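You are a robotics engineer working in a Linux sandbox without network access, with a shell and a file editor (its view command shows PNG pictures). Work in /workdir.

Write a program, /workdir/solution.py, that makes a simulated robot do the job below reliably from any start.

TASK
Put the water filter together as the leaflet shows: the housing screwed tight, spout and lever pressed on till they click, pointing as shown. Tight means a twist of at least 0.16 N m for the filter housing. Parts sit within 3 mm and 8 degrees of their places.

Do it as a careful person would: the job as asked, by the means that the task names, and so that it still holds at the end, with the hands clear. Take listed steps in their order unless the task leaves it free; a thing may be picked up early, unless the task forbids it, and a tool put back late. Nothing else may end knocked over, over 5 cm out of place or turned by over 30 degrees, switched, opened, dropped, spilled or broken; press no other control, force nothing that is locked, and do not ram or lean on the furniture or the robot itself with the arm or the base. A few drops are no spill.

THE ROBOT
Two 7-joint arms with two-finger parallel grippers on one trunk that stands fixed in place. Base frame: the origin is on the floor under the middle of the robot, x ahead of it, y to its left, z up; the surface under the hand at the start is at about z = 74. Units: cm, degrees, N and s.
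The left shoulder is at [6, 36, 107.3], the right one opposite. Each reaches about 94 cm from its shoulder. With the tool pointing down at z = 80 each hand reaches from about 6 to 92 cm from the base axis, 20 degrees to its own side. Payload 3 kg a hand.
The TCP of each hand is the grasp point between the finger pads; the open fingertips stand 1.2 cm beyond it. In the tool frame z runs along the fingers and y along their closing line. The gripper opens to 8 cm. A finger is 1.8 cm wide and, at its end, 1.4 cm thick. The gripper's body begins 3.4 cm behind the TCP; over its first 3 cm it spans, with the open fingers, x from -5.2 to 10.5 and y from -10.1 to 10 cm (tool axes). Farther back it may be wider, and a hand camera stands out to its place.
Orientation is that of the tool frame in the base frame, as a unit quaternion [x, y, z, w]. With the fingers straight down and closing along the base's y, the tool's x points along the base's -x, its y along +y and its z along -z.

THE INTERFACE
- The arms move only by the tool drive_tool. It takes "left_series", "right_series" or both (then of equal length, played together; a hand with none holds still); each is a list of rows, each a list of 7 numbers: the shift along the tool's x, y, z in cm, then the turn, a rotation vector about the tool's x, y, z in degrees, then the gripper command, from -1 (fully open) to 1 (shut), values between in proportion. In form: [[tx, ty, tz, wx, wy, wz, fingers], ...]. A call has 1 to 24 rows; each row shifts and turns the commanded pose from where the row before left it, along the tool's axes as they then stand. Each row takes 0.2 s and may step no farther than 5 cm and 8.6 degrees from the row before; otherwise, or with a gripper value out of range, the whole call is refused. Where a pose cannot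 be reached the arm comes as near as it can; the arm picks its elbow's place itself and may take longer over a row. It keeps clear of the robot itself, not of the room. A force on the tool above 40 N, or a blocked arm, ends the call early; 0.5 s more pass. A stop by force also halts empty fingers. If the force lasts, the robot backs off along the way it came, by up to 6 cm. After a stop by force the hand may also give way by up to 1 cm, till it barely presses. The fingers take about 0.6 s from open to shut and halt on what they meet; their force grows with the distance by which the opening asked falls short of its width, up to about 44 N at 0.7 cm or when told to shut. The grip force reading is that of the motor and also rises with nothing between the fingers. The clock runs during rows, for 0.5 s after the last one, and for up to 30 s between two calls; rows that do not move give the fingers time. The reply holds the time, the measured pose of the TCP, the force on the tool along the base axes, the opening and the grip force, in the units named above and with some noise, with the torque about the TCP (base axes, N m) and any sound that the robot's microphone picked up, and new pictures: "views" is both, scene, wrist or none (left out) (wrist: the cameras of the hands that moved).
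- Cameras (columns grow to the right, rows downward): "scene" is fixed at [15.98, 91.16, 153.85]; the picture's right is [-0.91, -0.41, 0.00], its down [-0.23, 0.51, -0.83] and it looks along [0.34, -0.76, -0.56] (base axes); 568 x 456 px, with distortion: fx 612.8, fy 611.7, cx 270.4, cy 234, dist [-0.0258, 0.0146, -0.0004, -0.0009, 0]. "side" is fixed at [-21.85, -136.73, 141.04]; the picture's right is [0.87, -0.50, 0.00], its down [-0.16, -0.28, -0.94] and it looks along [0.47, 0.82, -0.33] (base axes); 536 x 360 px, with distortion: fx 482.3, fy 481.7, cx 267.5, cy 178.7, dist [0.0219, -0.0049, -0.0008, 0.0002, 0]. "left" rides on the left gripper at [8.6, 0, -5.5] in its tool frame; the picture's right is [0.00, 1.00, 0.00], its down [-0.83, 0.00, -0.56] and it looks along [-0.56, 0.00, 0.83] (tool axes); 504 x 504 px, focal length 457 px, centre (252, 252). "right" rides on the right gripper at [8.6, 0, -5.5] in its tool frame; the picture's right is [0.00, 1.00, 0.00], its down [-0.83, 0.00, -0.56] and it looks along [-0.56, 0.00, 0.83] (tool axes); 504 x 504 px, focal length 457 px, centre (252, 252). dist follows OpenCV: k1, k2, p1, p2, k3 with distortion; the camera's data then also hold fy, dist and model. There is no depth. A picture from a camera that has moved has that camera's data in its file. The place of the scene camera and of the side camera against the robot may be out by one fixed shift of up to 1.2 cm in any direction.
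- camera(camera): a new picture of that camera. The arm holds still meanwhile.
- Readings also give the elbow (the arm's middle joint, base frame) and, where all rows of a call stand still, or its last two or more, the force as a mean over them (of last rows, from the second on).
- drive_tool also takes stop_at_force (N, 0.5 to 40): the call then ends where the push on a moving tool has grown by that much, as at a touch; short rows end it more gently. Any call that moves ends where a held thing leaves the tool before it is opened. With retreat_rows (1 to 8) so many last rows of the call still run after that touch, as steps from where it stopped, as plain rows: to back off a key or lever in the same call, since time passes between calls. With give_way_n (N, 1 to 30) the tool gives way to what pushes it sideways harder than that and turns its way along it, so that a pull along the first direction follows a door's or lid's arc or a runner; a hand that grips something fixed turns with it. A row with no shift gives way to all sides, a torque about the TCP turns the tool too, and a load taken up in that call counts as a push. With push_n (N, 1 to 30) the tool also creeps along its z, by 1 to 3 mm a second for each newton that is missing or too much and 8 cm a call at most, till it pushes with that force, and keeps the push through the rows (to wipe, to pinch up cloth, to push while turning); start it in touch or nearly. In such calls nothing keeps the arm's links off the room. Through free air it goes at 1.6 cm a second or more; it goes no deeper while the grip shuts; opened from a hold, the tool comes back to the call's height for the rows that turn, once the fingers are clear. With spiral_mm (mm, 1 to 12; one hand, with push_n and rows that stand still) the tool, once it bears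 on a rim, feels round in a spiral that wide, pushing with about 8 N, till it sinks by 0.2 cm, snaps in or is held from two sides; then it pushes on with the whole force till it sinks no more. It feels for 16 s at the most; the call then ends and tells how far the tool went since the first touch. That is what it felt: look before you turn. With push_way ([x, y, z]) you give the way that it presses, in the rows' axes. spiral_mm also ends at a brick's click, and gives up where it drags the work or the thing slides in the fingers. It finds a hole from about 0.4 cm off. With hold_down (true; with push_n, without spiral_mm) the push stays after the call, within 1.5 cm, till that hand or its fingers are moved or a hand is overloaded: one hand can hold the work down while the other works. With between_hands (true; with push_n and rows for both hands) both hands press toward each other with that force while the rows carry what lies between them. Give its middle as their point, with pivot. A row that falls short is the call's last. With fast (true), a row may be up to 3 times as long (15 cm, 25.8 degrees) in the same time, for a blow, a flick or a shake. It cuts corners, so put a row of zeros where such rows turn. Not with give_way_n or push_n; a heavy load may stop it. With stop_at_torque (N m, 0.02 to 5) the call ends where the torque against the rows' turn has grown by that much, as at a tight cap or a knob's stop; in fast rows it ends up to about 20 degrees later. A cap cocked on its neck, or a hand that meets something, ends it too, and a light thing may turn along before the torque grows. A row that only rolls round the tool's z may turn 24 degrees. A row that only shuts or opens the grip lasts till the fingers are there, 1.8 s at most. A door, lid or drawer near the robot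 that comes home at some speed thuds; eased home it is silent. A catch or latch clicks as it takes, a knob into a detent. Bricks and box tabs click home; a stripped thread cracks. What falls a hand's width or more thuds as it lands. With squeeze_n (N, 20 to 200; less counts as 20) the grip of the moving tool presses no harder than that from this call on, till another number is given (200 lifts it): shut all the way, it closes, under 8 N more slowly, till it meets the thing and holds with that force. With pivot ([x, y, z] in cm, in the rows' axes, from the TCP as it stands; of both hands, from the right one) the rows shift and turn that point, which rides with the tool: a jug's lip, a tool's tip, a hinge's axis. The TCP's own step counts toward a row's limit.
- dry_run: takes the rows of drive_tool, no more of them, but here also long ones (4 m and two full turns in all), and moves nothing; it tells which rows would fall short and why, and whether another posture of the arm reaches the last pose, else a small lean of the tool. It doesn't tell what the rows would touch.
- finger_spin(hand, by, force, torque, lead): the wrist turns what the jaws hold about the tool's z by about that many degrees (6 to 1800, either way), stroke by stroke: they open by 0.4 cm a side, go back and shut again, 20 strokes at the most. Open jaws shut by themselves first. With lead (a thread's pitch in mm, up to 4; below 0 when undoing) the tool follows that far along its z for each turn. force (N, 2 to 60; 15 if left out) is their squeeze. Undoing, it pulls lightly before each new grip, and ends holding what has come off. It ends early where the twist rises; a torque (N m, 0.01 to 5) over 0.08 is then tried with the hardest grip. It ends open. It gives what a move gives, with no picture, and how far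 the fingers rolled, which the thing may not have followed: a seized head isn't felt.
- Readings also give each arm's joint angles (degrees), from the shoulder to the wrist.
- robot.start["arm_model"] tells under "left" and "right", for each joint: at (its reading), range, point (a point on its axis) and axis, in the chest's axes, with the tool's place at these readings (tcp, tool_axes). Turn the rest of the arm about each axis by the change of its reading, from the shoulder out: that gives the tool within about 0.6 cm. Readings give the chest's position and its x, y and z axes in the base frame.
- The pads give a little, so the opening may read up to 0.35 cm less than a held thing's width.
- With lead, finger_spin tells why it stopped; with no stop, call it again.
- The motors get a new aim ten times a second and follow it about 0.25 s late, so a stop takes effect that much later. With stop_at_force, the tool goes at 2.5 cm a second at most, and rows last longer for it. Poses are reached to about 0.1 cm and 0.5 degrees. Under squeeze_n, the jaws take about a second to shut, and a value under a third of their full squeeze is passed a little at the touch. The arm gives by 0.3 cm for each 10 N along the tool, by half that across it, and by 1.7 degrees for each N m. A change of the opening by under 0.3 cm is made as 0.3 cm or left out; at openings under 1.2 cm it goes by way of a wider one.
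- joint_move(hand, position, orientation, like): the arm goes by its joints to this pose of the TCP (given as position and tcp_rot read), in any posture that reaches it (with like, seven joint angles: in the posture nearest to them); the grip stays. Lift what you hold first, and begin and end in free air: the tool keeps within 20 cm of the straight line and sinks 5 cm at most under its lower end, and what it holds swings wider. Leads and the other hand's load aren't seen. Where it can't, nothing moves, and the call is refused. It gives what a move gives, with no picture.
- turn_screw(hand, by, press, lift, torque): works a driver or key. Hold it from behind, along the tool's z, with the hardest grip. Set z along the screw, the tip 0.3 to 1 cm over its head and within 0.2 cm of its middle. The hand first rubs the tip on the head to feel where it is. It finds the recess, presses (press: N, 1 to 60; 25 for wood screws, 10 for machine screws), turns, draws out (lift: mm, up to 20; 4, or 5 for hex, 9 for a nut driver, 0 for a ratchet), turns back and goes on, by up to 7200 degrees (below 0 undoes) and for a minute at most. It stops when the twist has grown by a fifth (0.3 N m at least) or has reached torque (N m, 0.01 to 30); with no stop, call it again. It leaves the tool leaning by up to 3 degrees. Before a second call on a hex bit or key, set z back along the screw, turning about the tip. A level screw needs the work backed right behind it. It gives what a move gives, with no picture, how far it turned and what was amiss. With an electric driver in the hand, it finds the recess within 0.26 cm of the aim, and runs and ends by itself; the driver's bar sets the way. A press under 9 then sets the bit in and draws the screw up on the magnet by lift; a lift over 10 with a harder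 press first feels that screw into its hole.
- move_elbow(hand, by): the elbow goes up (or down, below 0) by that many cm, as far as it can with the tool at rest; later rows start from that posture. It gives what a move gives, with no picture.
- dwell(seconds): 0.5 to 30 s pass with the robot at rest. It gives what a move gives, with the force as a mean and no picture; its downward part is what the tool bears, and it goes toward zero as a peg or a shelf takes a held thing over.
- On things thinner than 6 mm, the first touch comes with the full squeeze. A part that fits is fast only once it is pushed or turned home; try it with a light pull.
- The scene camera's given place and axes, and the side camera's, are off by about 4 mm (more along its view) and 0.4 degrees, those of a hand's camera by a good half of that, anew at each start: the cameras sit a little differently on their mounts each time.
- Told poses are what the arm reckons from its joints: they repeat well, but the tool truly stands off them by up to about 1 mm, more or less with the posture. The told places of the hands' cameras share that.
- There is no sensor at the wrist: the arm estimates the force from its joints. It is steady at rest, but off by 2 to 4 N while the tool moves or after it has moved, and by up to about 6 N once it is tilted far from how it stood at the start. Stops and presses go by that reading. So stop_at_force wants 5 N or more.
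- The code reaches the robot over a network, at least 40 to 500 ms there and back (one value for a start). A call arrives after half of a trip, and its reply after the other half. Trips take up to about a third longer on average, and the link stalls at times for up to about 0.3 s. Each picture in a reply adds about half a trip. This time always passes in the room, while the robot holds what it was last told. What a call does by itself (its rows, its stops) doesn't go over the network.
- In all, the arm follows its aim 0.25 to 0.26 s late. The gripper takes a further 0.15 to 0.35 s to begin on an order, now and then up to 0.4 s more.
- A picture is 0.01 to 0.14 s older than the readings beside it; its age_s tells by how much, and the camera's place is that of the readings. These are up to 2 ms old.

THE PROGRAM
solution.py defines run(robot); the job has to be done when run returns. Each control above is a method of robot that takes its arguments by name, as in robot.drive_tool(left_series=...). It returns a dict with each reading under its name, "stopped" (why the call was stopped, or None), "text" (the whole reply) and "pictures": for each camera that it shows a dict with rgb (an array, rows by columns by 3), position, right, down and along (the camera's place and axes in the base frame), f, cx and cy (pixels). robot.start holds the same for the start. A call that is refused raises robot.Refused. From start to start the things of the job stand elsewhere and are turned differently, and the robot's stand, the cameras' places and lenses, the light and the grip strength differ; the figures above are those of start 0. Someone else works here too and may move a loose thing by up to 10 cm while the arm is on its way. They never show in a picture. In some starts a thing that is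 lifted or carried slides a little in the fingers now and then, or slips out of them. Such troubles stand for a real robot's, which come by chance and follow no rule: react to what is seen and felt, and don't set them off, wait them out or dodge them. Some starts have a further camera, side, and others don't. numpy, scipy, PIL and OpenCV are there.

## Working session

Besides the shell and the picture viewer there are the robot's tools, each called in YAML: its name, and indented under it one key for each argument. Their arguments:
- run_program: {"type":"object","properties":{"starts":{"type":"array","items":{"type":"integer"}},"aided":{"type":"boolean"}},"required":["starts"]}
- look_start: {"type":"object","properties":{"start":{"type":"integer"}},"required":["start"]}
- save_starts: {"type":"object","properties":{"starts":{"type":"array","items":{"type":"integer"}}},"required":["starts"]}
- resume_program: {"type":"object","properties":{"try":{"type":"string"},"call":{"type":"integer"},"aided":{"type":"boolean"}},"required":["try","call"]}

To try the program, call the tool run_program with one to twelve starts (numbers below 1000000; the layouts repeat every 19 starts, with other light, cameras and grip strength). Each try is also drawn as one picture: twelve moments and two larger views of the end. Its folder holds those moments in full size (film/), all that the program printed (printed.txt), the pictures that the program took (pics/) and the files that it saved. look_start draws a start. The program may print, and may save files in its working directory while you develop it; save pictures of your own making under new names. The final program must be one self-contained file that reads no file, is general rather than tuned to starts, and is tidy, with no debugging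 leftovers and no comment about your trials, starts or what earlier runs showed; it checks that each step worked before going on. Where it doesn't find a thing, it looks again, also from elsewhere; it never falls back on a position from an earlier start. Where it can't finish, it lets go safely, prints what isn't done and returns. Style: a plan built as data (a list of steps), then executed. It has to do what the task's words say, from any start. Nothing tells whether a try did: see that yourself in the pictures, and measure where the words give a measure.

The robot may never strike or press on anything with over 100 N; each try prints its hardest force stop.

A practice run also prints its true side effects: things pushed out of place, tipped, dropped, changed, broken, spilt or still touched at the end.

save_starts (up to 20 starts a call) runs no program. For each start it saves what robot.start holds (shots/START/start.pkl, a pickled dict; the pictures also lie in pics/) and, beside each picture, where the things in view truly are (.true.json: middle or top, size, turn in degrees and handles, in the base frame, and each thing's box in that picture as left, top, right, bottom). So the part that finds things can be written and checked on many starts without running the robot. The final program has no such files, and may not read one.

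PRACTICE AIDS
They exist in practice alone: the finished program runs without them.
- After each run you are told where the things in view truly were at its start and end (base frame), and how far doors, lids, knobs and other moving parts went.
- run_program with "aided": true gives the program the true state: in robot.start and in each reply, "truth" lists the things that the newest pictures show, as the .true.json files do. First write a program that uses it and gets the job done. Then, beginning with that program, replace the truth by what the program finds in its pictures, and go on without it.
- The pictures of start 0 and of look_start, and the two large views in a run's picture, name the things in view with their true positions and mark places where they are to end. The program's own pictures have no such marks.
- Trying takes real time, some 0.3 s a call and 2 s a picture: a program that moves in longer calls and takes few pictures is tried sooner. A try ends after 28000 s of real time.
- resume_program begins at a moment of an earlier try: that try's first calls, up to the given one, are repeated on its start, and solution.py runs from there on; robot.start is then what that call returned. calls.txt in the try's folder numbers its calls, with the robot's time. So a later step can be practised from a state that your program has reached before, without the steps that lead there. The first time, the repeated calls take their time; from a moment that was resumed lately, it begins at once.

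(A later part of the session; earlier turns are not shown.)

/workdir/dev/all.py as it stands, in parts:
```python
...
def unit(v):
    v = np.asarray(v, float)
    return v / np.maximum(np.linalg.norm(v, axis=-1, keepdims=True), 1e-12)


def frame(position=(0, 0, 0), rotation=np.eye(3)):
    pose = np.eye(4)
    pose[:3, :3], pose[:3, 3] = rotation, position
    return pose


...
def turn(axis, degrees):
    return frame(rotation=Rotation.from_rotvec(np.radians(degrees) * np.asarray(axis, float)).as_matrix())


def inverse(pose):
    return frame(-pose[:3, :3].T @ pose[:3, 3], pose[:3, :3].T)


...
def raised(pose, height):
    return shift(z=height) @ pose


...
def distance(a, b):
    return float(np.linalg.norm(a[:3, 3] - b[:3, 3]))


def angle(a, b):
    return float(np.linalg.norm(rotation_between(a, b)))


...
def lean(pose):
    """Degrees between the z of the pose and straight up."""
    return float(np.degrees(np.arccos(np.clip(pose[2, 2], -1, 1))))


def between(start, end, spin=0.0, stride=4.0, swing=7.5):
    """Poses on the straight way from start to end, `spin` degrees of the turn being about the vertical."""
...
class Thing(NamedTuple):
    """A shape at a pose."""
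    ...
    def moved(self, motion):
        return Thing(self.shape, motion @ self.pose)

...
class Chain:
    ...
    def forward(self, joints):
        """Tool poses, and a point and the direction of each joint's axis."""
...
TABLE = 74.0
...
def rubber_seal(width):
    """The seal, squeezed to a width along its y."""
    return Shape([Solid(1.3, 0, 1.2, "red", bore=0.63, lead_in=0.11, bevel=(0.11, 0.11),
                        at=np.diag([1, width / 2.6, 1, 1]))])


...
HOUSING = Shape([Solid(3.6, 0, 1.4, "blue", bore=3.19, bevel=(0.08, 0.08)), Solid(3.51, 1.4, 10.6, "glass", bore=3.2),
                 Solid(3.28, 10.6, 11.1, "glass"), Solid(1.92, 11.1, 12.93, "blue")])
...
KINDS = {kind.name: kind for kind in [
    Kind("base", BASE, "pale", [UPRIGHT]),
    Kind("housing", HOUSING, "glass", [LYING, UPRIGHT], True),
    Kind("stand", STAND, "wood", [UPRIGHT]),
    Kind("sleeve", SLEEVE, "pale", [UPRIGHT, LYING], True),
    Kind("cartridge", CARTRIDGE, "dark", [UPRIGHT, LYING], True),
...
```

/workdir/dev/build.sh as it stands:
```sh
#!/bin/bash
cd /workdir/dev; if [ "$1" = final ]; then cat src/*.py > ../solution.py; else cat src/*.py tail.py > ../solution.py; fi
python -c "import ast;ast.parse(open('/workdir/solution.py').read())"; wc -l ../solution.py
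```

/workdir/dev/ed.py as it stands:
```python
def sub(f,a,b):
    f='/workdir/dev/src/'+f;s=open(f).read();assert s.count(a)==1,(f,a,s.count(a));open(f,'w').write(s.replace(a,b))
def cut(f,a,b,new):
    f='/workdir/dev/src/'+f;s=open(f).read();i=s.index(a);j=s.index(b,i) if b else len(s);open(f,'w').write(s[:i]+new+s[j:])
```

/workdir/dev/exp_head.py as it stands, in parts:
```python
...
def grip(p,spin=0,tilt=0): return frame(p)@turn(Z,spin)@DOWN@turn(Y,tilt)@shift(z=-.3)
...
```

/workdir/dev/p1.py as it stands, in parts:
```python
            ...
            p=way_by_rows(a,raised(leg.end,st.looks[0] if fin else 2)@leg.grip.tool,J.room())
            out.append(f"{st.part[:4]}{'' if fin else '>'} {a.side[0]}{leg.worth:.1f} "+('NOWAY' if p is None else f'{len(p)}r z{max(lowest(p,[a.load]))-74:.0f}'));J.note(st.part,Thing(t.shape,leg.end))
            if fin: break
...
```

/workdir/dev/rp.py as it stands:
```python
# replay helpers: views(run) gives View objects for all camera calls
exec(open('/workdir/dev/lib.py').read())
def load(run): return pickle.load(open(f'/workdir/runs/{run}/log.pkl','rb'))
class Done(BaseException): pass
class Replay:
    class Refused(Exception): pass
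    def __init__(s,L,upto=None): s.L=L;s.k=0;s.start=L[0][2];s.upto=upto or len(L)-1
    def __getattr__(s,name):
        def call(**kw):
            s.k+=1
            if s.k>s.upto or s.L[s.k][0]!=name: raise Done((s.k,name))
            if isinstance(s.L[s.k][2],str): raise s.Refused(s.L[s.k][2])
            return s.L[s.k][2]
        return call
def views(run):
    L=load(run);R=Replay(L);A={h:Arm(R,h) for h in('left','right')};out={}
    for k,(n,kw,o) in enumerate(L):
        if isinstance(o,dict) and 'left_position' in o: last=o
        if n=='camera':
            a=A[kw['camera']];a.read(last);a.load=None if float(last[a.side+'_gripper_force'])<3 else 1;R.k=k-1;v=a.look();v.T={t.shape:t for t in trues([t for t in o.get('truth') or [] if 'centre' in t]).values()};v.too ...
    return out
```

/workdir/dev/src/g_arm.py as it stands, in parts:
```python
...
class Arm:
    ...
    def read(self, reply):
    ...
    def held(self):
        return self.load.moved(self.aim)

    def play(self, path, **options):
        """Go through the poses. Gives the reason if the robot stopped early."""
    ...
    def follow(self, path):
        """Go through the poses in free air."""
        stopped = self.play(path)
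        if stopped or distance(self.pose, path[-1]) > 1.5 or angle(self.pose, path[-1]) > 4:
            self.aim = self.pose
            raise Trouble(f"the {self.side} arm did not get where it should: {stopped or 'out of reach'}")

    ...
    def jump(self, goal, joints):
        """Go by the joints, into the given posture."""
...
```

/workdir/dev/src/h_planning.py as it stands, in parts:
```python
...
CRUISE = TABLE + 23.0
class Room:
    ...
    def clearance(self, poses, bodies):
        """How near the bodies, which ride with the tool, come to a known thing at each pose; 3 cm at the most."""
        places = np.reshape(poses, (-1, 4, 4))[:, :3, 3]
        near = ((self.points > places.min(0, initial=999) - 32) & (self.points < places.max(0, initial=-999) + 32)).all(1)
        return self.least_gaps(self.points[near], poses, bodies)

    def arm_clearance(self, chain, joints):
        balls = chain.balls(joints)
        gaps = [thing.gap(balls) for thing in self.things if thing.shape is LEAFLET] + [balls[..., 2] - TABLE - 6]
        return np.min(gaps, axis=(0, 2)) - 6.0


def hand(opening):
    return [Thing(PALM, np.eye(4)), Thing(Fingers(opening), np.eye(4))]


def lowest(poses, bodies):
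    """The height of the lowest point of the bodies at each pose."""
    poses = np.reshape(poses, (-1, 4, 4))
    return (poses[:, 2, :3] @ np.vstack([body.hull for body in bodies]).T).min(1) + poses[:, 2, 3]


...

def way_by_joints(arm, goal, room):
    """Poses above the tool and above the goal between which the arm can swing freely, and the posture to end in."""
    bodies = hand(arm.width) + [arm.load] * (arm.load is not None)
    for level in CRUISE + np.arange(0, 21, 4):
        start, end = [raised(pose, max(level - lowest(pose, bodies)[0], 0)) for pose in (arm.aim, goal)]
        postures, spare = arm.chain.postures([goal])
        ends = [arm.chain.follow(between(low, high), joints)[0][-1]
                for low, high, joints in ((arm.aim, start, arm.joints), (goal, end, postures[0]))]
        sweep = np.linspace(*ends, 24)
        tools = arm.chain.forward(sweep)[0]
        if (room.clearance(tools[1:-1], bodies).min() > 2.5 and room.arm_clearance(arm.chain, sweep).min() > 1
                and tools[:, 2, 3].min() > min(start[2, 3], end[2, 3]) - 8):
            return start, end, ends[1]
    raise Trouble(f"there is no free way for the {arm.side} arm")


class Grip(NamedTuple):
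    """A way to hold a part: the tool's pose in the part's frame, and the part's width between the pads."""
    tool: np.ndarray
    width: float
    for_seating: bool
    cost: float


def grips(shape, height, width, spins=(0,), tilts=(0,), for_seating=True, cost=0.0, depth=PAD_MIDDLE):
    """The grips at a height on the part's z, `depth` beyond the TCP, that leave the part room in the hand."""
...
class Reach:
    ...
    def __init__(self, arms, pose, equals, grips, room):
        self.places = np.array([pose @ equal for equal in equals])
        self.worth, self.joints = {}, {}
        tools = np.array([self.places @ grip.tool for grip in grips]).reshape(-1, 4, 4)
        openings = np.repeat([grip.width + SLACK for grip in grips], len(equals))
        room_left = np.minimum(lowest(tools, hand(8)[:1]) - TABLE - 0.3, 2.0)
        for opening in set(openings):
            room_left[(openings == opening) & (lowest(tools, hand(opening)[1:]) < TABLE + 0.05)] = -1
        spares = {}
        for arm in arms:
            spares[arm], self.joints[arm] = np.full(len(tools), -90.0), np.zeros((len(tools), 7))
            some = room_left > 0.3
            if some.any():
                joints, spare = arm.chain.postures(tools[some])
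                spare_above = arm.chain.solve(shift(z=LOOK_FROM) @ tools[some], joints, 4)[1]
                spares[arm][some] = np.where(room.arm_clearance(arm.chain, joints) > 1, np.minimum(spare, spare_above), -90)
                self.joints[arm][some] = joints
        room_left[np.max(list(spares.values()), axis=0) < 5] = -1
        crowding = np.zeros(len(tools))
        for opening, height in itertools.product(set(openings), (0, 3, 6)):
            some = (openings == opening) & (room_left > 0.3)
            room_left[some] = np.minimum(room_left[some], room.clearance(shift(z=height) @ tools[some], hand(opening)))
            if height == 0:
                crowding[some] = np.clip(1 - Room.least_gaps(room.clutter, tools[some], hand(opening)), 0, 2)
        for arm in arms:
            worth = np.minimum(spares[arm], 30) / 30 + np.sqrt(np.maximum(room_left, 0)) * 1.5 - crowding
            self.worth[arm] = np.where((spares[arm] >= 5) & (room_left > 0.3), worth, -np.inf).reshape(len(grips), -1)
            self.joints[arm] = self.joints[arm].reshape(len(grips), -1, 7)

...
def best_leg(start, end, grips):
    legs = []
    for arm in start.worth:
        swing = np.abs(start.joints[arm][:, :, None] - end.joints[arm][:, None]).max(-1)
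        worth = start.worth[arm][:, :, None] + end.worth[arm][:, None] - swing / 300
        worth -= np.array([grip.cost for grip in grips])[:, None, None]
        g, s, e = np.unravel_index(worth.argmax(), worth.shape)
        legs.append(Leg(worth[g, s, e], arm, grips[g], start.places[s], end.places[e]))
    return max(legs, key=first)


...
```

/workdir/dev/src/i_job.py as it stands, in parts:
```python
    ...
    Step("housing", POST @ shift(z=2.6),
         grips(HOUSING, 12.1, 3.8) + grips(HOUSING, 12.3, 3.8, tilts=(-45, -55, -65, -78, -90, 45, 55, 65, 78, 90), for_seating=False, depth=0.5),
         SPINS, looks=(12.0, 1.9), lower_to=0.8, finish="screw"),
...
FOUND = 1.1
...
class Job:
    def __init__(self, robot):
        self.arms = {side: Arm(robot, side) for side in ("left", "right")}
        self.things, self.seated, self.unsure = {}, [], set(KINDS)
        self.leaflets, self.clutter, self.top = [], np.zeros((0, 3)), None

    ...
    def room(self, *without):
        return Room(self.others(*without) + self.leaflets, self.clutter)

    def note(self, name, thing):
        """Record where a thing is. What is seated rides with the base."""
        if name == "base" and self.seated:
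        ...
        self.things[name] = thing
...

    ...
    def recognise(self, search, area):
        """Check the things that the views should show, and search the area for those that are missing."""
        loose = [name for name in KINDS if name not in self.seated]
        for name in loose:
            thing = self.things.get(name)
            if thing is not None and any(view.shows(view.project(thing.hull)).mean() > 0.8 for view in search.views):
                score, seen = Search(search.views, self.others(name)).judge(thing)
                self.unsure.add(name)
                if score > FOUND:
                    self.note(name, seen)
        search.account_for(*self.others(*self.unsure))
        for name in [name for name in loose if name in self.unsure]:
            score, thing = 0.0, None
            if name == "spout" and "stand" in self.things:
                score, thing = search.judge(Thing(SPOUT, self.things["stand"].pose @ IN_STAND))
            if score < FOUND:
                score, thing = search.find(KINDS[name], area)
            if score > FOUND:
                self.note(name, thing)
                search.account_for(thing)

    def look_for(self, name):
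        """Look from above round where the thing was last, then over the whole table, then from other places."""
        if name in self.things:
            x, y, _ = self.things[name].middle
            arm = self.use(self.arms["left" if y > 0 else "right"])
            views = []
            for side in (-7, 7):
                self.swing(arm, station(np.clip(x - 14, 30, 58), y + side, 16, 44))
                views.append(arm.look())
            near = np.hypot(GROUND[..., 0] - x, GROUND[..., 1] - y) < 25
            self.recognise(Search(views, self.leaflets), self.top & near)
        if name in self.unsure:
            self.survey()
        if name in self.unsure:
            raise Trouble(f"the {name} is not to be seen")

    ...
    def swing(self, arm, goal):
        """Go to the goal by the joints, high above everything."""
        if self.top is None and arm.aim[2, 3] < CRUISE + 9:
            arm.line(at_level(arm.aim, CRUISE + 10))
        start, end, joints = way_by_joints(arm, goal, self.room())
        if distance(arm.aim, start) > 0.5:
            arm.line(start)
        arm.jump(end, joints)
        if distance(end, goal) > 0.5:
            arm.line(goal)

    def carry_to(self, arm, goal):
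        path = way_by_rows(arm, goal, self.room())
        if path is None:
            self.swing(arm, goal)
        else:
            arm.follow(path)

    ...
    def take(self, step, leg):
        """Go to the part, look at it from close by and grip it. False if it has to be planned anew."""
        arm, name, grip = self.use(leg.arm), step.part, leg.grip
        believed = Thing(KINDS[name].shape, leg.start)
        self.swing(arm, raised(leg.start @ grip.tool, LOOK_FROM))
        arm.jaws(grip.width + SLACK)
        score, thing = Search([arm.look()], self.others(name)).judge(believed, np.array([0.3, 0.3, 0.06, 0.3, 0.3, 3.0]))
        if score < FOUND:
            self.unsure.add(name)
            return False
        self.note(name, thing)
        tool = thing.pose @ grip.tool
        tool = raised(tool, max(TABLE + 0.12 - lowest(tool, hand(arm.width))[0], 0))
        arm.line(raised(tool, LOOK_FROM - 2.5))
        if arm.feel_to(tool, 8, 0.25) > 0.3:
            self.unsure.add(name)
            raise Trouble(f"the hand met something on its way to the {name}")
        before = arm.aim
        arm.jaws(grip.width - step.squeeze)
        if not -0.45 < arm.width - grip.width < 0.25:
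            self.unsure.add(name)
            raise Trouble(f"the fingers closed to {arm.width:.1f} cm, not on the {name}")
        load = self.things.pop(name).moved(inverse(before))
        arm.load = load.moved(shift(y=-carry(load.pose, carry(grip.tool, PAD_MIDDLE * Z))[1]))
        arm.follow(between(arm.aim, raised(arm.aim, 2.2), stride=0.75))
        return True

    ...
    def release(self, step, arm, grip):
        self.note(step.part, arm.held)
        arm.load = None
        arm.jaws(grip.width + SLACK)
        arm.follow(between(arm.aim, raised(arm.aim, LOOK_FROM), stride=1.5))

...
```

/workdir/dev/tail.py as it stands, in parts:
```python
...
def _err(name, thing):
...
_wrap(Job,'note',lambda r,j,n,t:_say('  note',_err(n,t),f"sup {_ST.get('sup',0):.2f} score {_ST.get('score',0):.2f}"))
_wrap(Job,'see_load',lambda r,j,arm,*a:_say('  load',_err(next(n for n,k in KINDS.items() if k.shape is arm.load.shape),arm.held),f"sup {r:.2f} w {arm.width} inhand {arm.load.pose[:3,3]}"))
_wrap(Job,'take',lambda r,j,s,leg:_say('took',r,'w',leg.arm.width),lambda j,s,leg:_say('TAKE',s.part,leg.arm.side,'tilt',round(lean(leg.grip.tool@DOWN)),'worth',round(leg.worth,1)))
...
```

```bash
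cd /workdir/dev && python - <<'E'
from ed import *
cut('h_planning.py','def way_by_joints','class Grip','''def way_up(chain, pose, joints, bodies, level, straighten):
    """Poses that lift the bodies to a level and then turn the tool part of the way to pointing down; the last posture."""
    top = raised(pose, max(level - lowest(pose, bodies)[0], 0))
    axis = np.cross(top[:3, 2], -Z)
    turned = frame(top[:3, 3], (turn(unit(axis), straighten * (180 - lean(top))) @ top)[:3, :3])
    path = [pose] + between(pose, top) * (distance(pose, top) > 0.5) + between(top, turned) * (angle(top, turned) > 5)
    postures, spare = chain.follow(path, joints)
    return path, postures[-1], spare[1:].min(initial=9)


def way_by_joints(arm, goal, room):
    """Poses that lead up from the tool and down to the goal, and the posture to swing into between them."""
    bodies = hand(arm.width) + [arm.load] * (arm.load is not None)
    posture, ways = arm.chain.postures([goal])[0][0], []
    for level, straighten in itertools.product(CRUISE + np.arange(0, 21, 4), (0.0, 0.6)):
        up, start, spare_up = way_up(arm.chain, arm.aim, arm.joints, bodies, level, straighten)
        down, end, spare_down = way_up(arm.chain, goal, posture, bodies, level, straighten)
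        sweep = np.linspace(start, end, 24)
        tools = arm.chain.forward(sweep)[0]
        margin = min(room.clearance(tools[1:-1], bodies).min() - 2.5, room.arm_clearance(arm.chain, sweep).min() - 1,
                     lowest(tools, bodies).min() - TABLE - 12, spare_up, spare_down)
        ways.append((margin, (up[1:], down[::-1], end)))
        if margin > 0:
            break
    return max(ways, key=first)[1]


''')
cut('i_job.py','        start, end, joints = way_by_joints','    def carry_to','''        up, down, joints = way_by_joints(arm, goal, self.room())
        arm.follow(up)
        arm.jump(down[0], joints)
        arm.follow(down[1:])

''')
sub('g_arm.py','''        stopped = self.play(path)
        if stopped or distance(self.pose, path[-1]) > 1.5 or angle(self.pose, path[-1]) > 4:''','''        stopped = self.play(path)
        if stopped or distance(self.pose, self.aim) > 1.5 or angle(self.pose, self.aim) > 4:''')
sub('h_planning.py','''np.sqrt(np.maximum(room_left, 0)) * 1.5 - crowding
''','''np.sqrt(np.maximum(room_left, 0)) * 1.5 - crowding
            worth -= np.abs(self.joints[arm][:, [2, 4]]).sum(1) / 200
''')
sub('i_job.py','''grips(HOUSING, 12.1, 3.8) + grips(HOUSING, 12.3, 3.8, tilts=(-45, -55, -65, -78, -90, 45, 55, 65, 78, 90), for_seating=False, depth=0.5),''','''grips(HOUSING, 12.2, 3.8)
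         + grips(HOUSING, 12.35, 3.8, tilts=(-45, -55, -65, -78, -90), for_seating=False, depth=0.5)
         + grips(HOUSING, 12.35, 3.8, tilts=(45, 55, 65), for_seating=False, depth=0.5, cost=0.7),''')
sub('i_job.py','''        if score < FOUND:
            self.unsure.add(name)
            return False''','''        if score < (0.8 if name == self.sought else 1.05):
            self.unsure.add(name)
            return False''')
sub('i_job.py','''        if name in self.things:
            x, y, _ =''','''        self.sought = name
        if name in self.things:
            x, y, _ =''')
sub('i_job.py','self.leaflets, self.clutter, self.top = [], np.zeros((0, 3)), None','self.leaflets, self.clutter, self.top, self.sought = [], np.zeros((0, 3)), None, None')
sub('i_job.py','''        load = self.things.pop(name).moved(inverse(before))
''','''        load = Thing(rubber_seal(arm.width + 0.04) if name == "seal" else thing.shape, inverse(before) @ thing.pose)
        del self.things[name]
''')
sub('i_job.py','self.note(step.part, arm.held)','self.note(step.part, Thing(KINDS[step.part].shape, arm.held.pose))')
s=open('tail.py').read().replace("_err(next(n for n,k in KINDS.items() if k.shape is arm.load.shape),arm.held)","_err(next((n for n,k in KINDS.items() if k.shape is arm.load.shape),'seal'),arm.held)");open('tail.py','w').write(s)
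s=open('p1.py').read().replace("{a.side[0]}{leg.worth:.1f} ","{a.side[0]}{leg.worth:.1f} t{np.degrees(np.arctan2(leg.grip.tool[2,0],-leg.grip.tool[2,2])):.0f} ");open('p1.py','w').write(s)
E
python p1.py 0 19 | sed 's/.*stop [^|]*|//' ; ./build.sh
python - <<'E'
exec(open('/workdir/dev/rp.py').read())
L=load('018_start57')
for k,(n,kw,o) in enumerate(L[:90]):
    for t in o.get('truth') or []:
        if t['name']=='cartridge stopper' and n=='camera': print(k,t['centre'],end='; ')
E
```

```text
import 1.0793931484222412 [2, 3, 3, 1, 9, 20, 240]
 hous> r3.7 t-78 33r z10 | hous r6.0 t-0 12r z15 | spou l5.6 t-0 18r z7 | leve r4.7 t20 7r z7 3.2
 hous> r4.7 t-45 43r z11 | hous l6.1 t-0 11r z15 | spou l5.9 t-0 10r z7 | leve r4.4 t20 20r z9 5.0
 hous> r4.6 t-55 41r z11 | hous l6.0 t-0 11r z15 | spou l5.9 t-0 10r z7 | leve l4.5 t20 19r z13 4.2
 hous> r2.7 t65 18r z11 | hous r6.0 t-0 11r z15 | spou l5.6 t-0 28r z15 | leve l4.8 t20 14r z17 5.0
 hous> r4.4 t-45 45r z11 | hous r6.1 t-0 9r z15 | spou l5.6 t-0 27r z15 | leve l4.4 t15 20r z17 5.9
 hous> l4.8 t-45 32r z11 | hous r6.1 t-0 11r z15 | spou l6.0 t-0 8r z7 | leve r4.3 t20 20r z17 4.2
 hous> r4.5 t-65 17r z11 | hous r6.0 t-0 12r z15 | spou l5.1 t-0 8r z7 | leve r4.5 t20 17r z7 3.2
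 hous> r4.7 t-45 37r z11 | hous r6.1 t-0 11r z15 | spou r5.9 t-0 13r z7 | leve r3.2 t30 32r z17 4.5
 hous> l3.5 t-78 NOWAY | hous r6.0 t-0 15r z15 | spou l5.7 t-0 16r z7 | leve> r5.7 t-0 23r z12 | leve r4.6 t20 15r z17 5.7
 hous> r4.0 t-78 35r z10 | hous l6.0 t-0 11r z15 | spou l5.8 t-0 23r z17 | leve r4.5 t20 29r z17 4.1
 hous> r4.4 t-65 39r z11 | hous l6.0 t-0 12r z15 | spou l4.9 t-0 20r z7 | leve r4.5 t15 12r z17 3.5
 hous> l4.7 t-55 29r z11 | hous l6.0 t-0 12r z15 | spou r6.0 t-0 11r z7 | leve l4.4 t20 29r z17 3.9
 hous> r4.2 t-45 53r z11 | hous r6.1 t-0 9r z15 | spou l5.8 t-0 22r z13 | leve r3.9 t30 39r z17 5.0
 hous> r4.3 t-45 49r z11 | hous r6.1 t-0 9r z15 | spou r5.5 t-0 25r z7 | leve l4.0 t20 13r z17 4.4
 hous> r4.4 t-45 52r z11 | hous r6.1 t-0 11r z15 | spou l6.0 t-0 9r z7 | leve> r6.0 t-0 9r z2 | leve l3.8 t20 20r z17 5.9
 hous> r4.8 t-45 22r z11 | hous r6.0 t-0 11r z15 | spou l5.8 t-0 14r z7 | leve l4.0 t-25 14r z7 3.8
 hous> r3.4 t-78 23r z10 | hous r6.1 t-0 10r z15 | spou l5.3 t-0 30r z15 | leve l4.5 t20 12r z17 3.7
 hous> r4.8 t-45 41r z11 | hous r6.1 t-0 12r z15 | spou l6.0 t-0 8r z7 | leve l3.9 t20 38r z17 4.4
 hous> l4.7 t-45 44r z11 | hous r6.1 t-0 11r z15 | spou l5.9 t-0 19r z17 | leve r4.5 t20 29r z17 4.6
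1420 ../solution.py
4 [40.0, -17.3, 75.3]; 6 [40.0, -17.3, 75.3]; 8 [40.0, -17.3, 75.3]; 11 [40.0, -17.3, 75.3]; 13 [40.0, -17.3, 75.3]; 15 [40.0, -17.3, 75.3]; 20 [40.0, -17.3, 75.3]; 26 [40.0, -17.3, 75.3]; 29 [40.0, -17.3, 75.3]; 33 [40.0, -17.3, 75.3]; 35 [40.0, -17.3, 75.3]; 40 [40.0, -17.3, 75.3]; 46 [40.0, -17.3, 75.3]; 52 [40.0, -17.3, 75.3]; 55 [40.0, -17.3, 75.3]; 60 [40.0, -17.3, 75.3]; 65 [40.0, -17.3, 75.3]; 71 [40.0, -17.3, 75.3]; 74 [40.0, -17.3, 75.3]; 80 [40.0, -17.3, 75.3]; 86 [38.1, -24.1, 75.3]; 
```

```bash
cd /workdir/dev && python - <<'E'
from ed import *
sub('h_planning.py','''    legs = []
    for arm in start.worth:''','''    legs = []
    likeness = np.einsum("sij,eij->se", start.places[:, :3, :3], end.places[:, :3, :3])
    turning = np.degrees(np.arccos(np.clip((likeness - 1) / 2, -1, 1)))
    for arm in start.worth:''')
sub('h_planning.py','- swing / 300','- swing / 300 - turning / 250')
E
./build.sh
```

```text
1422 ../solution.py
```

run_program:
  starts: [60,61,62,63]
  aided: true

```text
start 60: the program ran to its end; ended at 84 s after 46 calls; force stops 0; side effects: wf carbon on the floor; picture: runs/019_start60/film.png
truly, at the start (base frame, cm): water filter base middle [53.5, 11.3, 76.9], turned 80.0 degrees; rubber seal middle [35.9, -11.3, 74.6], turned 140.0 degrees; carbon cartridge middle [39.0, 16.3, 77.6], turned 84.0 degrees; pleated sleeve middle [48.5, 26.6, 78.2], turned -161.0 degrees; cartridge stopper middle [37.3, 1.6, 75.3], turned -55.0 degrees; filter housing middle [55.6, -12.8, 77.6], turned -127.0 degrees; filter spout middle [43.3, -11.4, 81.1], turned -86.0 degrees; filter lever middle [40.9, 33.9, 74.9], turned 42.0 degrees; upper tier middle [57.5, -30.0, 75.6], turned -180.0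 degrees; inner lid middle [57.5, -39.5, 74.9], turned -180.0 degrees; spout stand middle [43.0, -6.7, 75.3], turned -86.0 degrees; divider middle [41.5, -32.9, 77.0], turned -180.0 degrees; leaflet middle [82.7, 7.0, 87.3], turned -93.0 degrees; divider middle [41.5, -37.1, 77.0], turned -180.0 degrees; divider rack middle [41.5, -35.0, 75.1], turned -90.0 degrees; sesame brittle packet middle [48.5, 51.8, 75.3], turned -2.0 degrees
truly, at the end (base frame, cm): water filter base middle [53.5, 11.3, 76.9], turned 80.0 degrees; rubber seal middle [53.8, 7.9, 77.2], turned 156.0 degrees; carbon cartridge middle [40.6, 16.1, 75.7], turned 167.0 degrees; pleated sleeve middle [48.5, 26.6, 78.2], turned -161.0 degrees; cartridge stopper middle [37.3, 1.6, 75.3], turned -55.0 degrees; filter housing middle [55.6, -12.8, 77.6], turned -127.0 degrees; filter spout middle [43.3, -11.4, 81.1], turned -86.0 degrees; filter lever middle [40.9, 33.9, 74.9], turned 42.0 degrees; spout stand middle [43.0, -6.7, 75.3], turned -86.0 degrees; leaflet middle [82.7, 7.0, 87.3], turned -93.0 degrees; sesame brittle packet middle [48.5, 51.8, 75.3], turned -2.0 degrees; teal mailer right inner wall middle [43.5, 61.8, 74.1], turned to 0.0 degrees (shut 90.0, open 0.0); teal mailer right wall top middle [43.5, 64.8, 74.1], turned to 0.0 degrees (shut 90.0, open 0.0); teal mailer right front ear middle [35.6, 68.4, 74.1], turned to -0.0 degrees (shut 90.0, open 0.0); teal mailer right outer wall middle [43.5, 67.7, 74.1], turned to -0.0 degrees (shut 90.0, open 0.0); teal mailer right back ear middle [51.4, 68.4, 74.1], turned to 0.0 degrees (shut 90.0, open 0.0)
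truly, parts that move: teal mailer right inner wall turns from 90 (shut) to 0 (open) degrees: 0 at the start, 0 to 0 on the way, 0 at the end; teal mailer right wall top turns from 90 (shut) to 0 (open) degrees: 0 at the start, 0 to 0 on the way, 0 at the end; teal mailer right front ear turns from 90 (shut) to 0 (open) degrees: -0 at the start, -0 to -0 on the way, -0 at the end; teal mailer right outer wall turns from 90 (shut) to 0 (open) degrees: -0 at the start, -0 to -0 on the way, -0 at the end; teal mailer right back ear turns from 90 (shut) to 0 (open) degrees: 0 at the start, 0 to 0 on the way, 0 at the end; teal mailer front wall turns from 90 (shut) to 0 (open) degrees: 0 at the start, 0 to 0 on the way, 0 at the end
^^^^
  File "solution.py", line 1183, in carry_to
    arm.follow(path)
    ~~~~~~~~~~^^^^^^
  File "solution.py", line 767, in follow
    raise Trouble(f"the {self.side} arm did not get where it should: {stopped or 'out of reach'}")
<run_path>.Trouble: the right arm did not get where it should: stopped in row 8 (right hand): the held thing left the tool; the commanded pose is now the measured one

start 61: the program ran to its end; ended at 20 s after 14 calls; force stops 0; side effects: none; picture: runs/019_start61/film.png
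truly, at the start (base frame, cm): water filter base middle [66.1, 0.2, 76.9], turned 83.0 degrees; rubber seal middle [54.9, 9.0, 74.6], turned 79.0 degrees; carbon cartridge middle [49.5, 15.0, 77.6], turned 80.0 degrees; pleated sleeve middle [79.4, 17.3, 78.2], turned -88.0 degrees; cartridge stopper middle [44.3, -18.5, 75.3], turned -99.0 degrees; filter housing middle [72.2, -20.0, 77.6], turned -78.0 degrees; filter spout middle [57.7, -22.8, 81.1], turned -76.0 degrees; filter lever middle [54.8, 18.6, 74.9], turned -14.0 degrees; spout stand middle [56.5, -18.3, 75.3], turned -76.0 degrees; divider middle [51.5, -47.9, 77.0], turned -180.0 degrees; sesame brittle packet middle [58.5, 36.8, 75.3], turned -2.0 degrees; divider middle [51.5, -52.1, 77.0], turned -180.0 degrees; divider rack middle [51.5, -50.0, 75.1], turned -90.0 degrees; upper tier middle [67.5, -45.0, 75.6], turned -180.0 degrees
truly, at the end (base frame, cm): water filter base middle [66.1, 0.2, 76.9], turned 83.0 degrees; rubber seal middle [54.9, 9.0, 74.6], turned 79.0 degrees; carbon cartridge middle [49.5, 15.0, 77.6], turned 80.0 degrees; pleated sleeve middle [79.4, 17.3, 78.2], turned -88.0 degrees; cartridge stopper middle [44.3, -18.5, 75.3], turned -99.0 degrees; filter housing middle [72.2, -20.0, 77.6], turned -78.0 degrees; filter spout middle [57.7, -22.8, 81.1], turned -76.0 degrees; filter lever middle [54.8, 18.6, 74.9], turned -14.0 degrees; teal mailer right front ear middle [45.6, 53.4, 74.1], turned to -0.0 degrees (shut 90.0, open 0.0); teal mailer front wall middle [45.5, 64.0, 74.1], turned to 0.0 degrees (shut 90.0, open 0.0); teal mailer right outer wall middle [53.5, 52.8, 74.1], turned to -0.0 degrees (shut 90.0, open 0.0); teal mailer right wall top middle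 [53.5, 49.8, 74.1], turned to 0.0 degrees (shut 90.0, open 0.0); teal mailer right inner wall middle [53.5, 46.9, 74.1], turned to 0.0 degrees (shut 90.0, open 0.0); teal mailer middle [53.5, 64.0, 74.1], turned -90.0 degrees; teal mailer right back ear middle [61.4, 53.4, 74.1], turned to 0.0 degrees (shut 90.0, open 0.0); spout stand middle [56.5, -18.3, 75.3], turned -76.0 degrees
truly, parts that move: teal mailer right front ear turns from 90 (shut) to 0 (open) degrees: -0 at the start, -0 to -0 on the way, -0 at the end; teal mailer front wall turns from 90 (shut) to 0 (open) degrees: 0 at the start, 0 to 0 on the way, 0 at the end; teal mailer right outer wall turns from 90 (shut) to 0 (open) degrees: -0 at the start, -0 to -0 on the way, -0 at the end; teal mailer right wall top turns from 90 (shut) to 0 (open) degrees: 0 at the start, 0 to 0 on the way, 0 at the end; teal mailer right inner wall turns from 90 (shut) to 0 (open) degrees: 0 at the start, 0 to 0 on the way, 0 at the end; teal mailer right back ear turns from 90 (shut) to 0 (open) degrees: 0 at the start, 0 to 0 on the way, 0 at the end
^^^^^^^^^^^^^^^^^^^^^^^^^^^^^^^^^^^^^^^^^^^^^^^^^^^^^^^^^^^^^^^^^^^^^^^^^^^^^^^^^^^^^^^
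                            self.stops(step.part), self.room(step.part))
                            ^^^^^^^^^^^^^^^^^^^^^^^^^^^^^^^^^^^^^^^^^^^^
  File "solution.py", line 1009, in plan_leg
    raise Trouble(f"no arm can take the {step.part} as it lies")
<run_path>.Trouble: no arm can take the seal as it lies

start 62: the program ran to its end; ended at 17 s after 15 calls; force stops 0; side effects: none; picture: runs/019_start62/film.png
truly, at the start (base frame, cm): water filter base middle [55.6, -5.0, 76.9], turned -76.0 degrees; rubber seal middle [61.2, 21.6, 74.6], turned -30.0 degrees; carbon cartridge middle [66.8, 28.8, 77.6], turned 51.0 degrees; pleated sleeve middle [33.7, 27.1, 78.2], turned 13.0 degrees; cartridge stopper middle [55.3, -20.6, 75.3], turned -56.0 degrees; filter housing middle [37.8, 7.3, 77.6], turned -90.0 degrees; filter spout middle [38.6, -23.5, 81.1], turned -81.0 degrees; filter lever middle [53.0, 13.5, 74.9], turned -172.0 degrees; upper tier middle [57.5, -40.0, 75.6], turned -180.0 degrees; divider middle [41.5, -42.9, 77.0], turned -180.0 degrees; divider middle [41.5, -47.1, 77.0], turned -180.0 degrees; divider rack middle [41.5, -45.0, 75.1], turned -90.0 degrees; inner lid middle [57.5, -49.5, 74.9], turned -180.0 degrees; spout stand middle [37.8, -18.8, 75.3], turned -81.0 degrees; leaflet middle [76.8, -9.3, 87.3], turned -95.0 degrees; sesame brittle packet middle [48.5, 41.8, 75.3], turned -2.0 degrees
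truly, at the end (base frame, cm): water filter base middle [55.6, -5.0, 76.9], turned -76.0 degrees; rubber seal middle [61.2, 21.6, 74.6], turned -30.0 degrees; carbon cartridge middle [66.8, 28.8, 77.6], turned 51.0 degrees; pleated sleeve middle [33.7, 27.1, 78.2], turned 13.0 degrees; cartridge stopper middle [55.3, -20.6, 75.3], turned -56.0 degrees; filter housing middle [37.8, 7.3, 77.6], turned -90.0 degrees; filter spout middle [38.6, -23.5, 81.1], turned -81.0 degrees; filter lever middle [53.0, 13.5, 74.9], turned -172.0 degrees; teal mailer right inner wall middle [43.5, 51.9, 74.1], turned to 0.0 degrees (shut 90.0, open 0.0); teal mailer right front ear middle [35.6, 58.4, 74.1], turned to -0.0 degrees (shut 90.0, open 0.0); teal mailer right outer wall middle [43.5, 57.8, 74.1], turned to -0.0 degrees (shut 90.0, open 0.0); sesame brittle packet middle [48.5, 41.8, 75.3], turned -2.0 degrees; teal mailer right back ear middle [51.4, 58.4, 74.1], turned to 0.0 degrees (shut 90.0, open 0.0); teal mailer front wall middle [35.5, 69.0, 74.1], turned to 0.0 degrees (shut 90.0, open 0.0); teal mailer middle [43.5, 69.0, 74.1], turned -90.0 degrees; leaflet middle [76.8, -9.3, 87.3], turned -95.0 degrees
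truly, parts that move: teal mailer right inner wall turns from 90 (shut) to 0 (open) degrees: 0 at the start, 0 to 0 on the way, 0 at the end; teal mailer right front ear turns from 90 (shut) to 0 (open) degrees: -0 at the start, -0 to -0 on the way, -0 at the end; teal mailer right outer wall turns from 90 (shut) to 0 (open) degrees: -0 at the start, -0 to -0 on the way, -0 at the end; teal mailer right back ear turns from 90 (shut) to 0 (open) degrees: 0 at the start, 0 to 0 on the way, 0 at the end; teal mailer front wall turns from 90 (shut) to 0 (open) degrees: 0 at the start, 0 to 0 on the way, 0 at the end; teal mailer back wall turns from 90 (shut) to 0 (open) degrees: -0 at the start, -0 to -0 on the way, -0 at the end
^^^^^^^^^^^^^^^^^^^^^^^^^^^^^^^^^^^^^^^^^^^^^^^^^^^^^^^^^^^^^^^^^^^^^^^^^^^^^^^^^^^^^^^
                            self.stops(step.part), self.room(step.part))
                            ^^^^^^^^^^^^^^^^^^^^^^^^^^^^^^^^^^^^^^^^^^^^
  File "solution.py", line 1009, in plan_leg
    raise Trouble(f"no arm can take the {step.part} as it lies")
<run_path>.Trouble: no arm can take the seal as it lies

start 63: the program ran to its end; ended at 131 s after 81 calls; force stops 0; side effects: none; picture: runs/019_start63/film.png
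truly, at the start (base frame, cm): water filter base middle [67.5, -3.3, 76.9], turned -130.0 degrees; rubber seal middle [43.4, 10.4, 74.6], turned -156.0 degrees; carbon cartridge middle [61.1, 21.6, 77.6], turned 40.0 degrees; pleated sleeve middle [49.1, -1.5, 78.2], turned -163.0 degrees; cartridge stopper middle [44.5, -10.7, 75.3], turned -49.0 degrees; filter housing middle [71.3, -22.5, 77.6], turned 109.0 degrees; filter spout middle [56.8, -27.3, 81.1], turned -91.0 degrees; filter lever middle [49.8, 13.2, 74.9], turned 127.0 degrees; spout stand middle [56.8, -22.6, 75.3], turned -91.0 degrees; sesame brittle packet middle [58.5, 41.8, 75.3], turned -2.0 degrees; divider middle [51.5, -42.9, 77.0], turned -180.0 degrees; divider middle [51.5, -47.1, 77.0], turned -180.0 degrees; upper tier middle [67.5, -40.0, 75.6], turned -180.0 degrees; divider rack middle [51.5, -45.0, 75.1], turned -90.0 degrees; teal mailer right inner wall middle [53.5, 51.8, 74.1], turned to 0.0 degrees (shut 90.0, open 0.0); inner lid middle [67.5, -49.5, 74.9], turned -180.0 degrees
truly, at the end (base frame, cm): water filter base middle [67.5, -3.3, 76.9], turned -130.0 degrees; rubber seal middle [68.9, -0.2, 77.2], turned -163.0 degrees; carbon cartridge middle [68.9, -0.2, 81.4], turned 44.0 degrees; pleated sleeve middle [68.9, -0.3, 80.8], turned -158.0 degrees; cartridge stopper middle [46.8, -17.7, 75.3], turned -49.0 degrees; filter housing middle [71.3, -22.5, 77.6], turned 109.0 degrees; filter spout middle [56.8, -27.3, 81.1], turned -91.0 degrees; filter lever middle [49.8, 13.2, 74.9], turned 127.0 degrees; spout stand middle [56.8, -22.6, 75.3], turned -91.0 degrees; divider middle [51.5, -42.9, 77.0], turned -180.0 degrees; divider middle [51.5, -47.1, 77.0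], turned -180.0 degrees; divider rack middle [51.5, -45.0, 75.1], turned -90.0 degrees; upper tier middle [67.5, -40.0, 75.6], turned -180.0 degrees; omelette cup middle [52.5, -69.5, 76.1], turned -99.0 degrees; rice tier middle [64.5, -65.0, 76.1], turned -90.0 degrees; bean cup middle [52.0, -79.0, 76.1], turned -84.0 degrees
truly, parts that move: teal mailer right inner wall turns from 90 (shut) to 0 (open) degrees: 0 at the start, 0 to 0 on the way, 0 at the end; teal mailer right wall top turns from 90 (shut) to 0 (open) degrees: 0 at the start, 0 to 0 on the way, 0 at the end; teal mailer right front ear turns from 90 (shut) to 0 (open) degrees: -0 at the start, -0 to -0 on the way, -0 at the end; teal mailer right outer wall turns from 90 (shut) to 0 (open) degrees: -0 at the start, -0 to -0 on the way, -0 at the end; teal mailer front wall turns from 90 (shut) to 0 (open) degrees: 0 at the start, 0 to 0 on the way, 0 at the end; teal mailer right back ear turns from 90 (shut) to 0 (open) degrees: 0 at the start, 0 to 0 on the way, 0 at the end
=f(*a,**k)
           ~^^^^^^^^
  File "solution.py", line 1361, in do
    if self.take(step, leg):
       ~~~~~~~~~^^^^^^^^^^^
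  File "solution.py", line 1402, in g
    try: r=f(*a,**k)
           ~^^^^^^^^
  File "solution.py", line 1228, in take
    raise Trouble(f"the fingers closed to {arm.width:.1f} cm, not on the {name}")
<run_path>.Trouble: the fingers closed to 0.0 cm, not on the stopper
```

View /workdir/runs/019_start60/film.png

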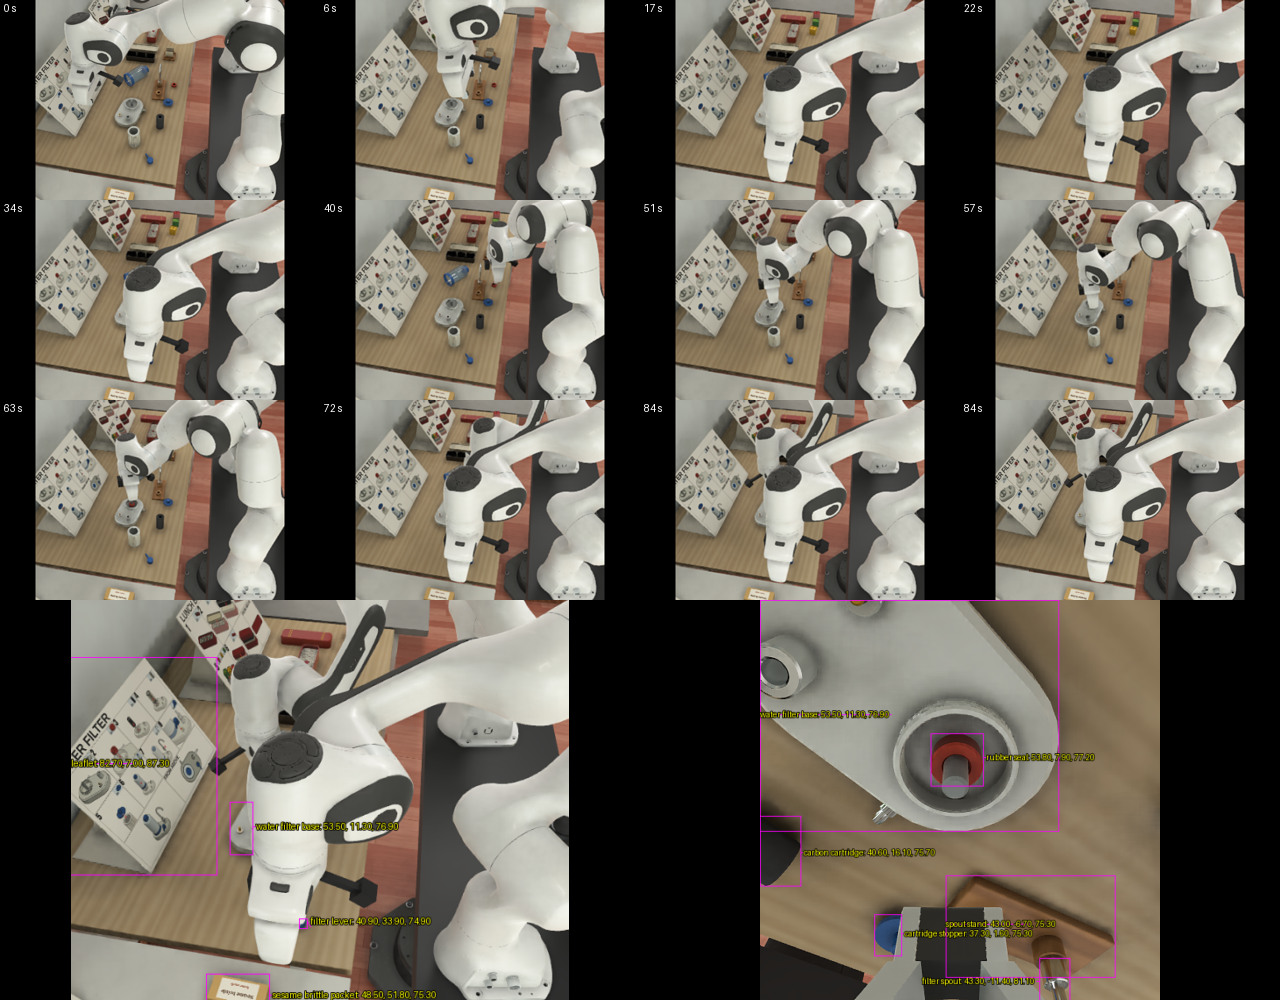

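```bash
cd /workdir/runs; tail -n +11 019_start60/notes.txt | cut -c1-250 | grep -v '^ *File\|^    '; tail -8 019_start60/calls.txt | cut -c1-200; grep seal 019_start6[12]/notes.txt | head -4 | cut -c1-200;  sed -n '/TAKE stopper/,$p' 019_start63/notes.txt | head -5| cut -c1-200; python - <<'E'
import pickle
L=pickle.load(open('/workdir/runs/019_start63/log.pkl','rb'))
for k in range(74,len(L)):
    n,kw,o=L[k];print(k,n,o.get('time_s'),o.get('right_position'),o.get('left_position'),[t['centre'] for t in o.get('truth') or [] if 'stopper' in t['name']])
L=pickle.load(open('/workdir/runs/019_start60/log.pkl','rb'));print(L[-1][2]['text'][:900])
E
```

```text
 16   22.4 TAKE seal left tilt 0 worth 4.5
 21   41.2   note seal [ 35.91 -11.29  74.52] h15.0 l0.0 ERR [ 0.01  0.01 -0.08] true yaw 140.0 tilt 0 sup 0.61 score 1.44
 25   48.0 took True w 2.41
 25   48.0 SEAT
 27   51.4   note base [53.45 11.36 76.82] h80.3 l0.0 ERR [-0.05  0.06 -0.08] true yaw 80.0 tilt 0 sup 0.48 score 1.44
 27   51.4   load seal [53.67  7.82 83.95] h20.7 l0.2 ERR [-0.03  0.02 -0.05] true yaw 158.0 tilt 1 sup 0.65 w 2.38 inhand [-0.03  0.01  1.37]
 30   55.2   note base [53.49 11.38 76.81] h80.2 l0.1 ERR [-0.01  0.08 -0.09] true yaw 80.0 tilt 0 sup 0.44 score 1.44
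 30   55.2   load seal [53.78  7.98 80.84] h20.5 l0.2 ERR [-0.02  0.08 -0.06] true yaw 158.0 tilt 1 sup 0.66 w 2.38 inhand [-0.02  0.01  1.37]
 32   59.7   note seal [53.81  7.98 78.57] h20.5 l0.1 ERR [ 0.01  0.08 -2.33] true yaw 158.0 tilt 1 sup 0.66 score 1.44
 35   62.7 CHECK_SEAT
 35   62.7   note base [53.43 11.37 76.78] h80.3 l0.1 ERR [-0.07  0.07 -0.12] true yaw 80.0 tilt 0 sup 0.54 score 1.44
 35   62.7   note seal [53.79  7.96 77.06] h80.4 l0.1 ERR [-0.01  0.06 -0.14] true yaw 156.0 tilt 0 sup 0.51 score 1.02
 35   62.7 TAKE cartridge right tilt 0 worth 6.0
 41   74.3   note cartridge [38.98 16.23 77.57] h-135.0 l0.2 ERR [-0.02 -0.07 -0.03] true yaw 84.0 tilt 0 sup 0.66 score 1.59
 45   81.5 took True w 3.2
 45   81.5 SEAT
 46   83.7    * drive_tool {} | stopped in row 8 (right hand): the held thing left the tool; the commanded pose is now the measured one | heard None z 88.09 F [1.4, 0.6, -0.9] T [-0.14, 0.08, 0.05] w 0.0 j7 -171.2
 46   83.7 TROUBLE in seat the right arm did not get where it should: stopped in row 8 (right hand): the held thing left the tool; the commanded pose is now the measured one
 46   83.7 Traceback (most recent call last):
<run_path>.Trouble: the right arm did not get where it should: stopped in row 8 (right hand): the held thing left the tool; the commanded pose is now the measured one

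39 73.0 s drive_tool
40 74.3 s drive_tool
41 74.5 s camera
42 75.5 s drive_tool
43 78.4 s drive_tool
44 80.2 s drive_tool
45 81.5 s drive_tool
46 83.7 s drive_tool
019_start61/notes.txt: 14   19.4   note seal [54.94  8.87 74.48] h0.0 l0.0 ERR [ 0.04 -0.13 -0.12] true yaw 79.0 tilt 0 sup 0.37 score 1.09
019_start61/notes.txt: 14   19.4 TROUBLE in do no arm can take the seal as it lies
019_start61/notes.txt:<run_path>.Trouble: no arm can take the seal as it lies
019_start62/notes.txt: 15   17.1   note seal [61.26 21.57 74.51] h0.0 l0.0 ERR [ 0.06 -0.03 -0.09] true yaw -30.0 tilt 0 sup 0.58 score 1.24
 73  118.1 TAKE stopper left tilt 0 worth 5.0
 78  125.6   note stopper [ 44.48 -10.65  75.2 ] h-105.0 l0.1 ERR [-0.02  0.05 -0.1 ] true yaw -49.0 tilt 0 sup 0.73 score 1.43
 81  130.9 TROUBLE in take the fingers closed to 0.0 cm, not on the stopper
 81  130.9 Traceback (most recent call last):
  File "solution.py", line 1420, in run
74 drive_tool 120.8 [37.98, -52.0, 107.95] [68.88, -0.47, 98.11] [[44.5, -10.7, 75.3]]
75 joint_move 122.6 [37.96, -51.99, 107.95] [44.37, -10.64, 98.16] [[44.5, -10.7, 75.3]]
76 drive_tool 124.2 [37.98, -52.01, 107.95] [44.5, -10.55, 83.58] [[44.5, -10.7, 75.3]]
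77 drive_tool 125.6 [37.98, -52.0, 107.95] [44.52, -10.58, 83.6] [[44.5, -10.7, 75.3]]
78 camera None None None [[44.5, -10.7, 75.3]]
79 drive_tool 126.8 [37.96, -51.99, 107.96] [44.42, -10.71, 81.14] [[44.5, -10.7, 75.3]]
80 drive_tool 129.7 [37.98, -52.0, 107.95] [44.37, -10.75, 76.58] [[46.8, -17.7, 75.3]]
81 drive_tool 130.9 [37.97, -52.0, 107.95] [44.37, -10.75, 76.58] [[46.8, -17.7, 75.3]]
time_s: 83.7
left_position: [37.97, 52.01, 108.0]
left_tcp_rot: [-0.001, 1.0, 0.0, 0.0]
left_contact_force: [-0.3, -2.1, 0.2]
left_wrist_torque: [0.14, -0.07, 0.08]
left_width: 4.39
left_gripper_force: 0.0
left_joint angles: [-35.1, -35.0, 7.7, 150.5, 4.9, 64.4, -30.7]
left_elbow: [-2.71, 28.49, 137.91]
right_position: [53.81, 7.98, 88.09]
right_tcp_rot: [0.953, 0.304, 0.001, -0.003]
right_contact_force: [1.4, 0.6, -0.9]
right_wrist_torque: [-0.14, 0.08, 0.05]
right_width: 0.0
right_gripper_force: 25.1
right_joint angles: [38.6, 30.8, 4.3, 104.6, -2.7, 44.5, -171.2]
right_elbow: [23.81, -21.0, 130.19]
right joints allow a turn about the tool's z of: [320.0, -70.0]
chest position: [0.01, 0.0, 107.31]
chest axes: [[1.0, 0.0, 0.0001], [0.0, 1.0, 0.0], [-0.0001, 0.0, 1.0]]
stopped in row 8 (right hand): the held thing left the tool; the commanded pose is now the measured one
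```

```bash
cd /workdir && cat > solution.py <<'E'
def run(robot):
    for k in range(8):
        o=robot.camera(camera='scene')
        o=robot.dwell(seconds=0.5)
        print(o['time_s'],[(t['centre'],t['yaw'],t['tilt']) for t in o['truth'] if 'carbon' in t['name']])
E
python - <<'E'
import pickle
L=pickle.load(open('/workdir/runs/019_start60/log.pkl','rb'))
for k in range(43,len(L)):
    n,kw,o=L[k];print(k,n,o.get('time_s'),o.get('right_position'),o['right_width'],o['right_gripper_force'],[(t['centre'],t['tilt']) for t in o.get('truth') or [] if 'carbon' in t['name']])
import numpy as np;print(np.round(L[-1][1]['right_series'],1))
E
```

```text
43 drive_tool 78.4 [38.98, 16.26, 80.17] 5.18 0.1 [([39.0, 16.3, 77.6], 0)]
44 drive_tool 80.2 [38.98, 16.25, 80.15] 3.31 34.3 [([39.0, 16.3, 77.7], 0)]
45 drive_tool 81.5 [39.0, 16.28, 82.4] 3.2 33.9 [([39.1, 16.4, 77.7], 1)]
46 drive_tool 83.7 [53.81, 7.98, 88.09] 0.0 25.1 [([43.4, 15.0, 75.9], 87)]
[[-0.   0.  -2.9  0.   0.   0.   1. ]
 [-0.   0.  -2.9  0.   0.   0.   1. ]
 [ 0.5  1.8  0.   0.   0.   1.1  1. ]
 [ 1.1  3.6  0.   0.   0.   2.2  1. ]
 [ 1.2  3.6  0.   0.   0.   2.2  1. ]
 [ 1.4  3.5  0.   0.   0.   2.2  1. ]
 [ 1.5  3.5  0.   0.   0.   2.2  1. ]
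 [ 0.   0.   0.  -0.  -0.   0.   1. ]]
```

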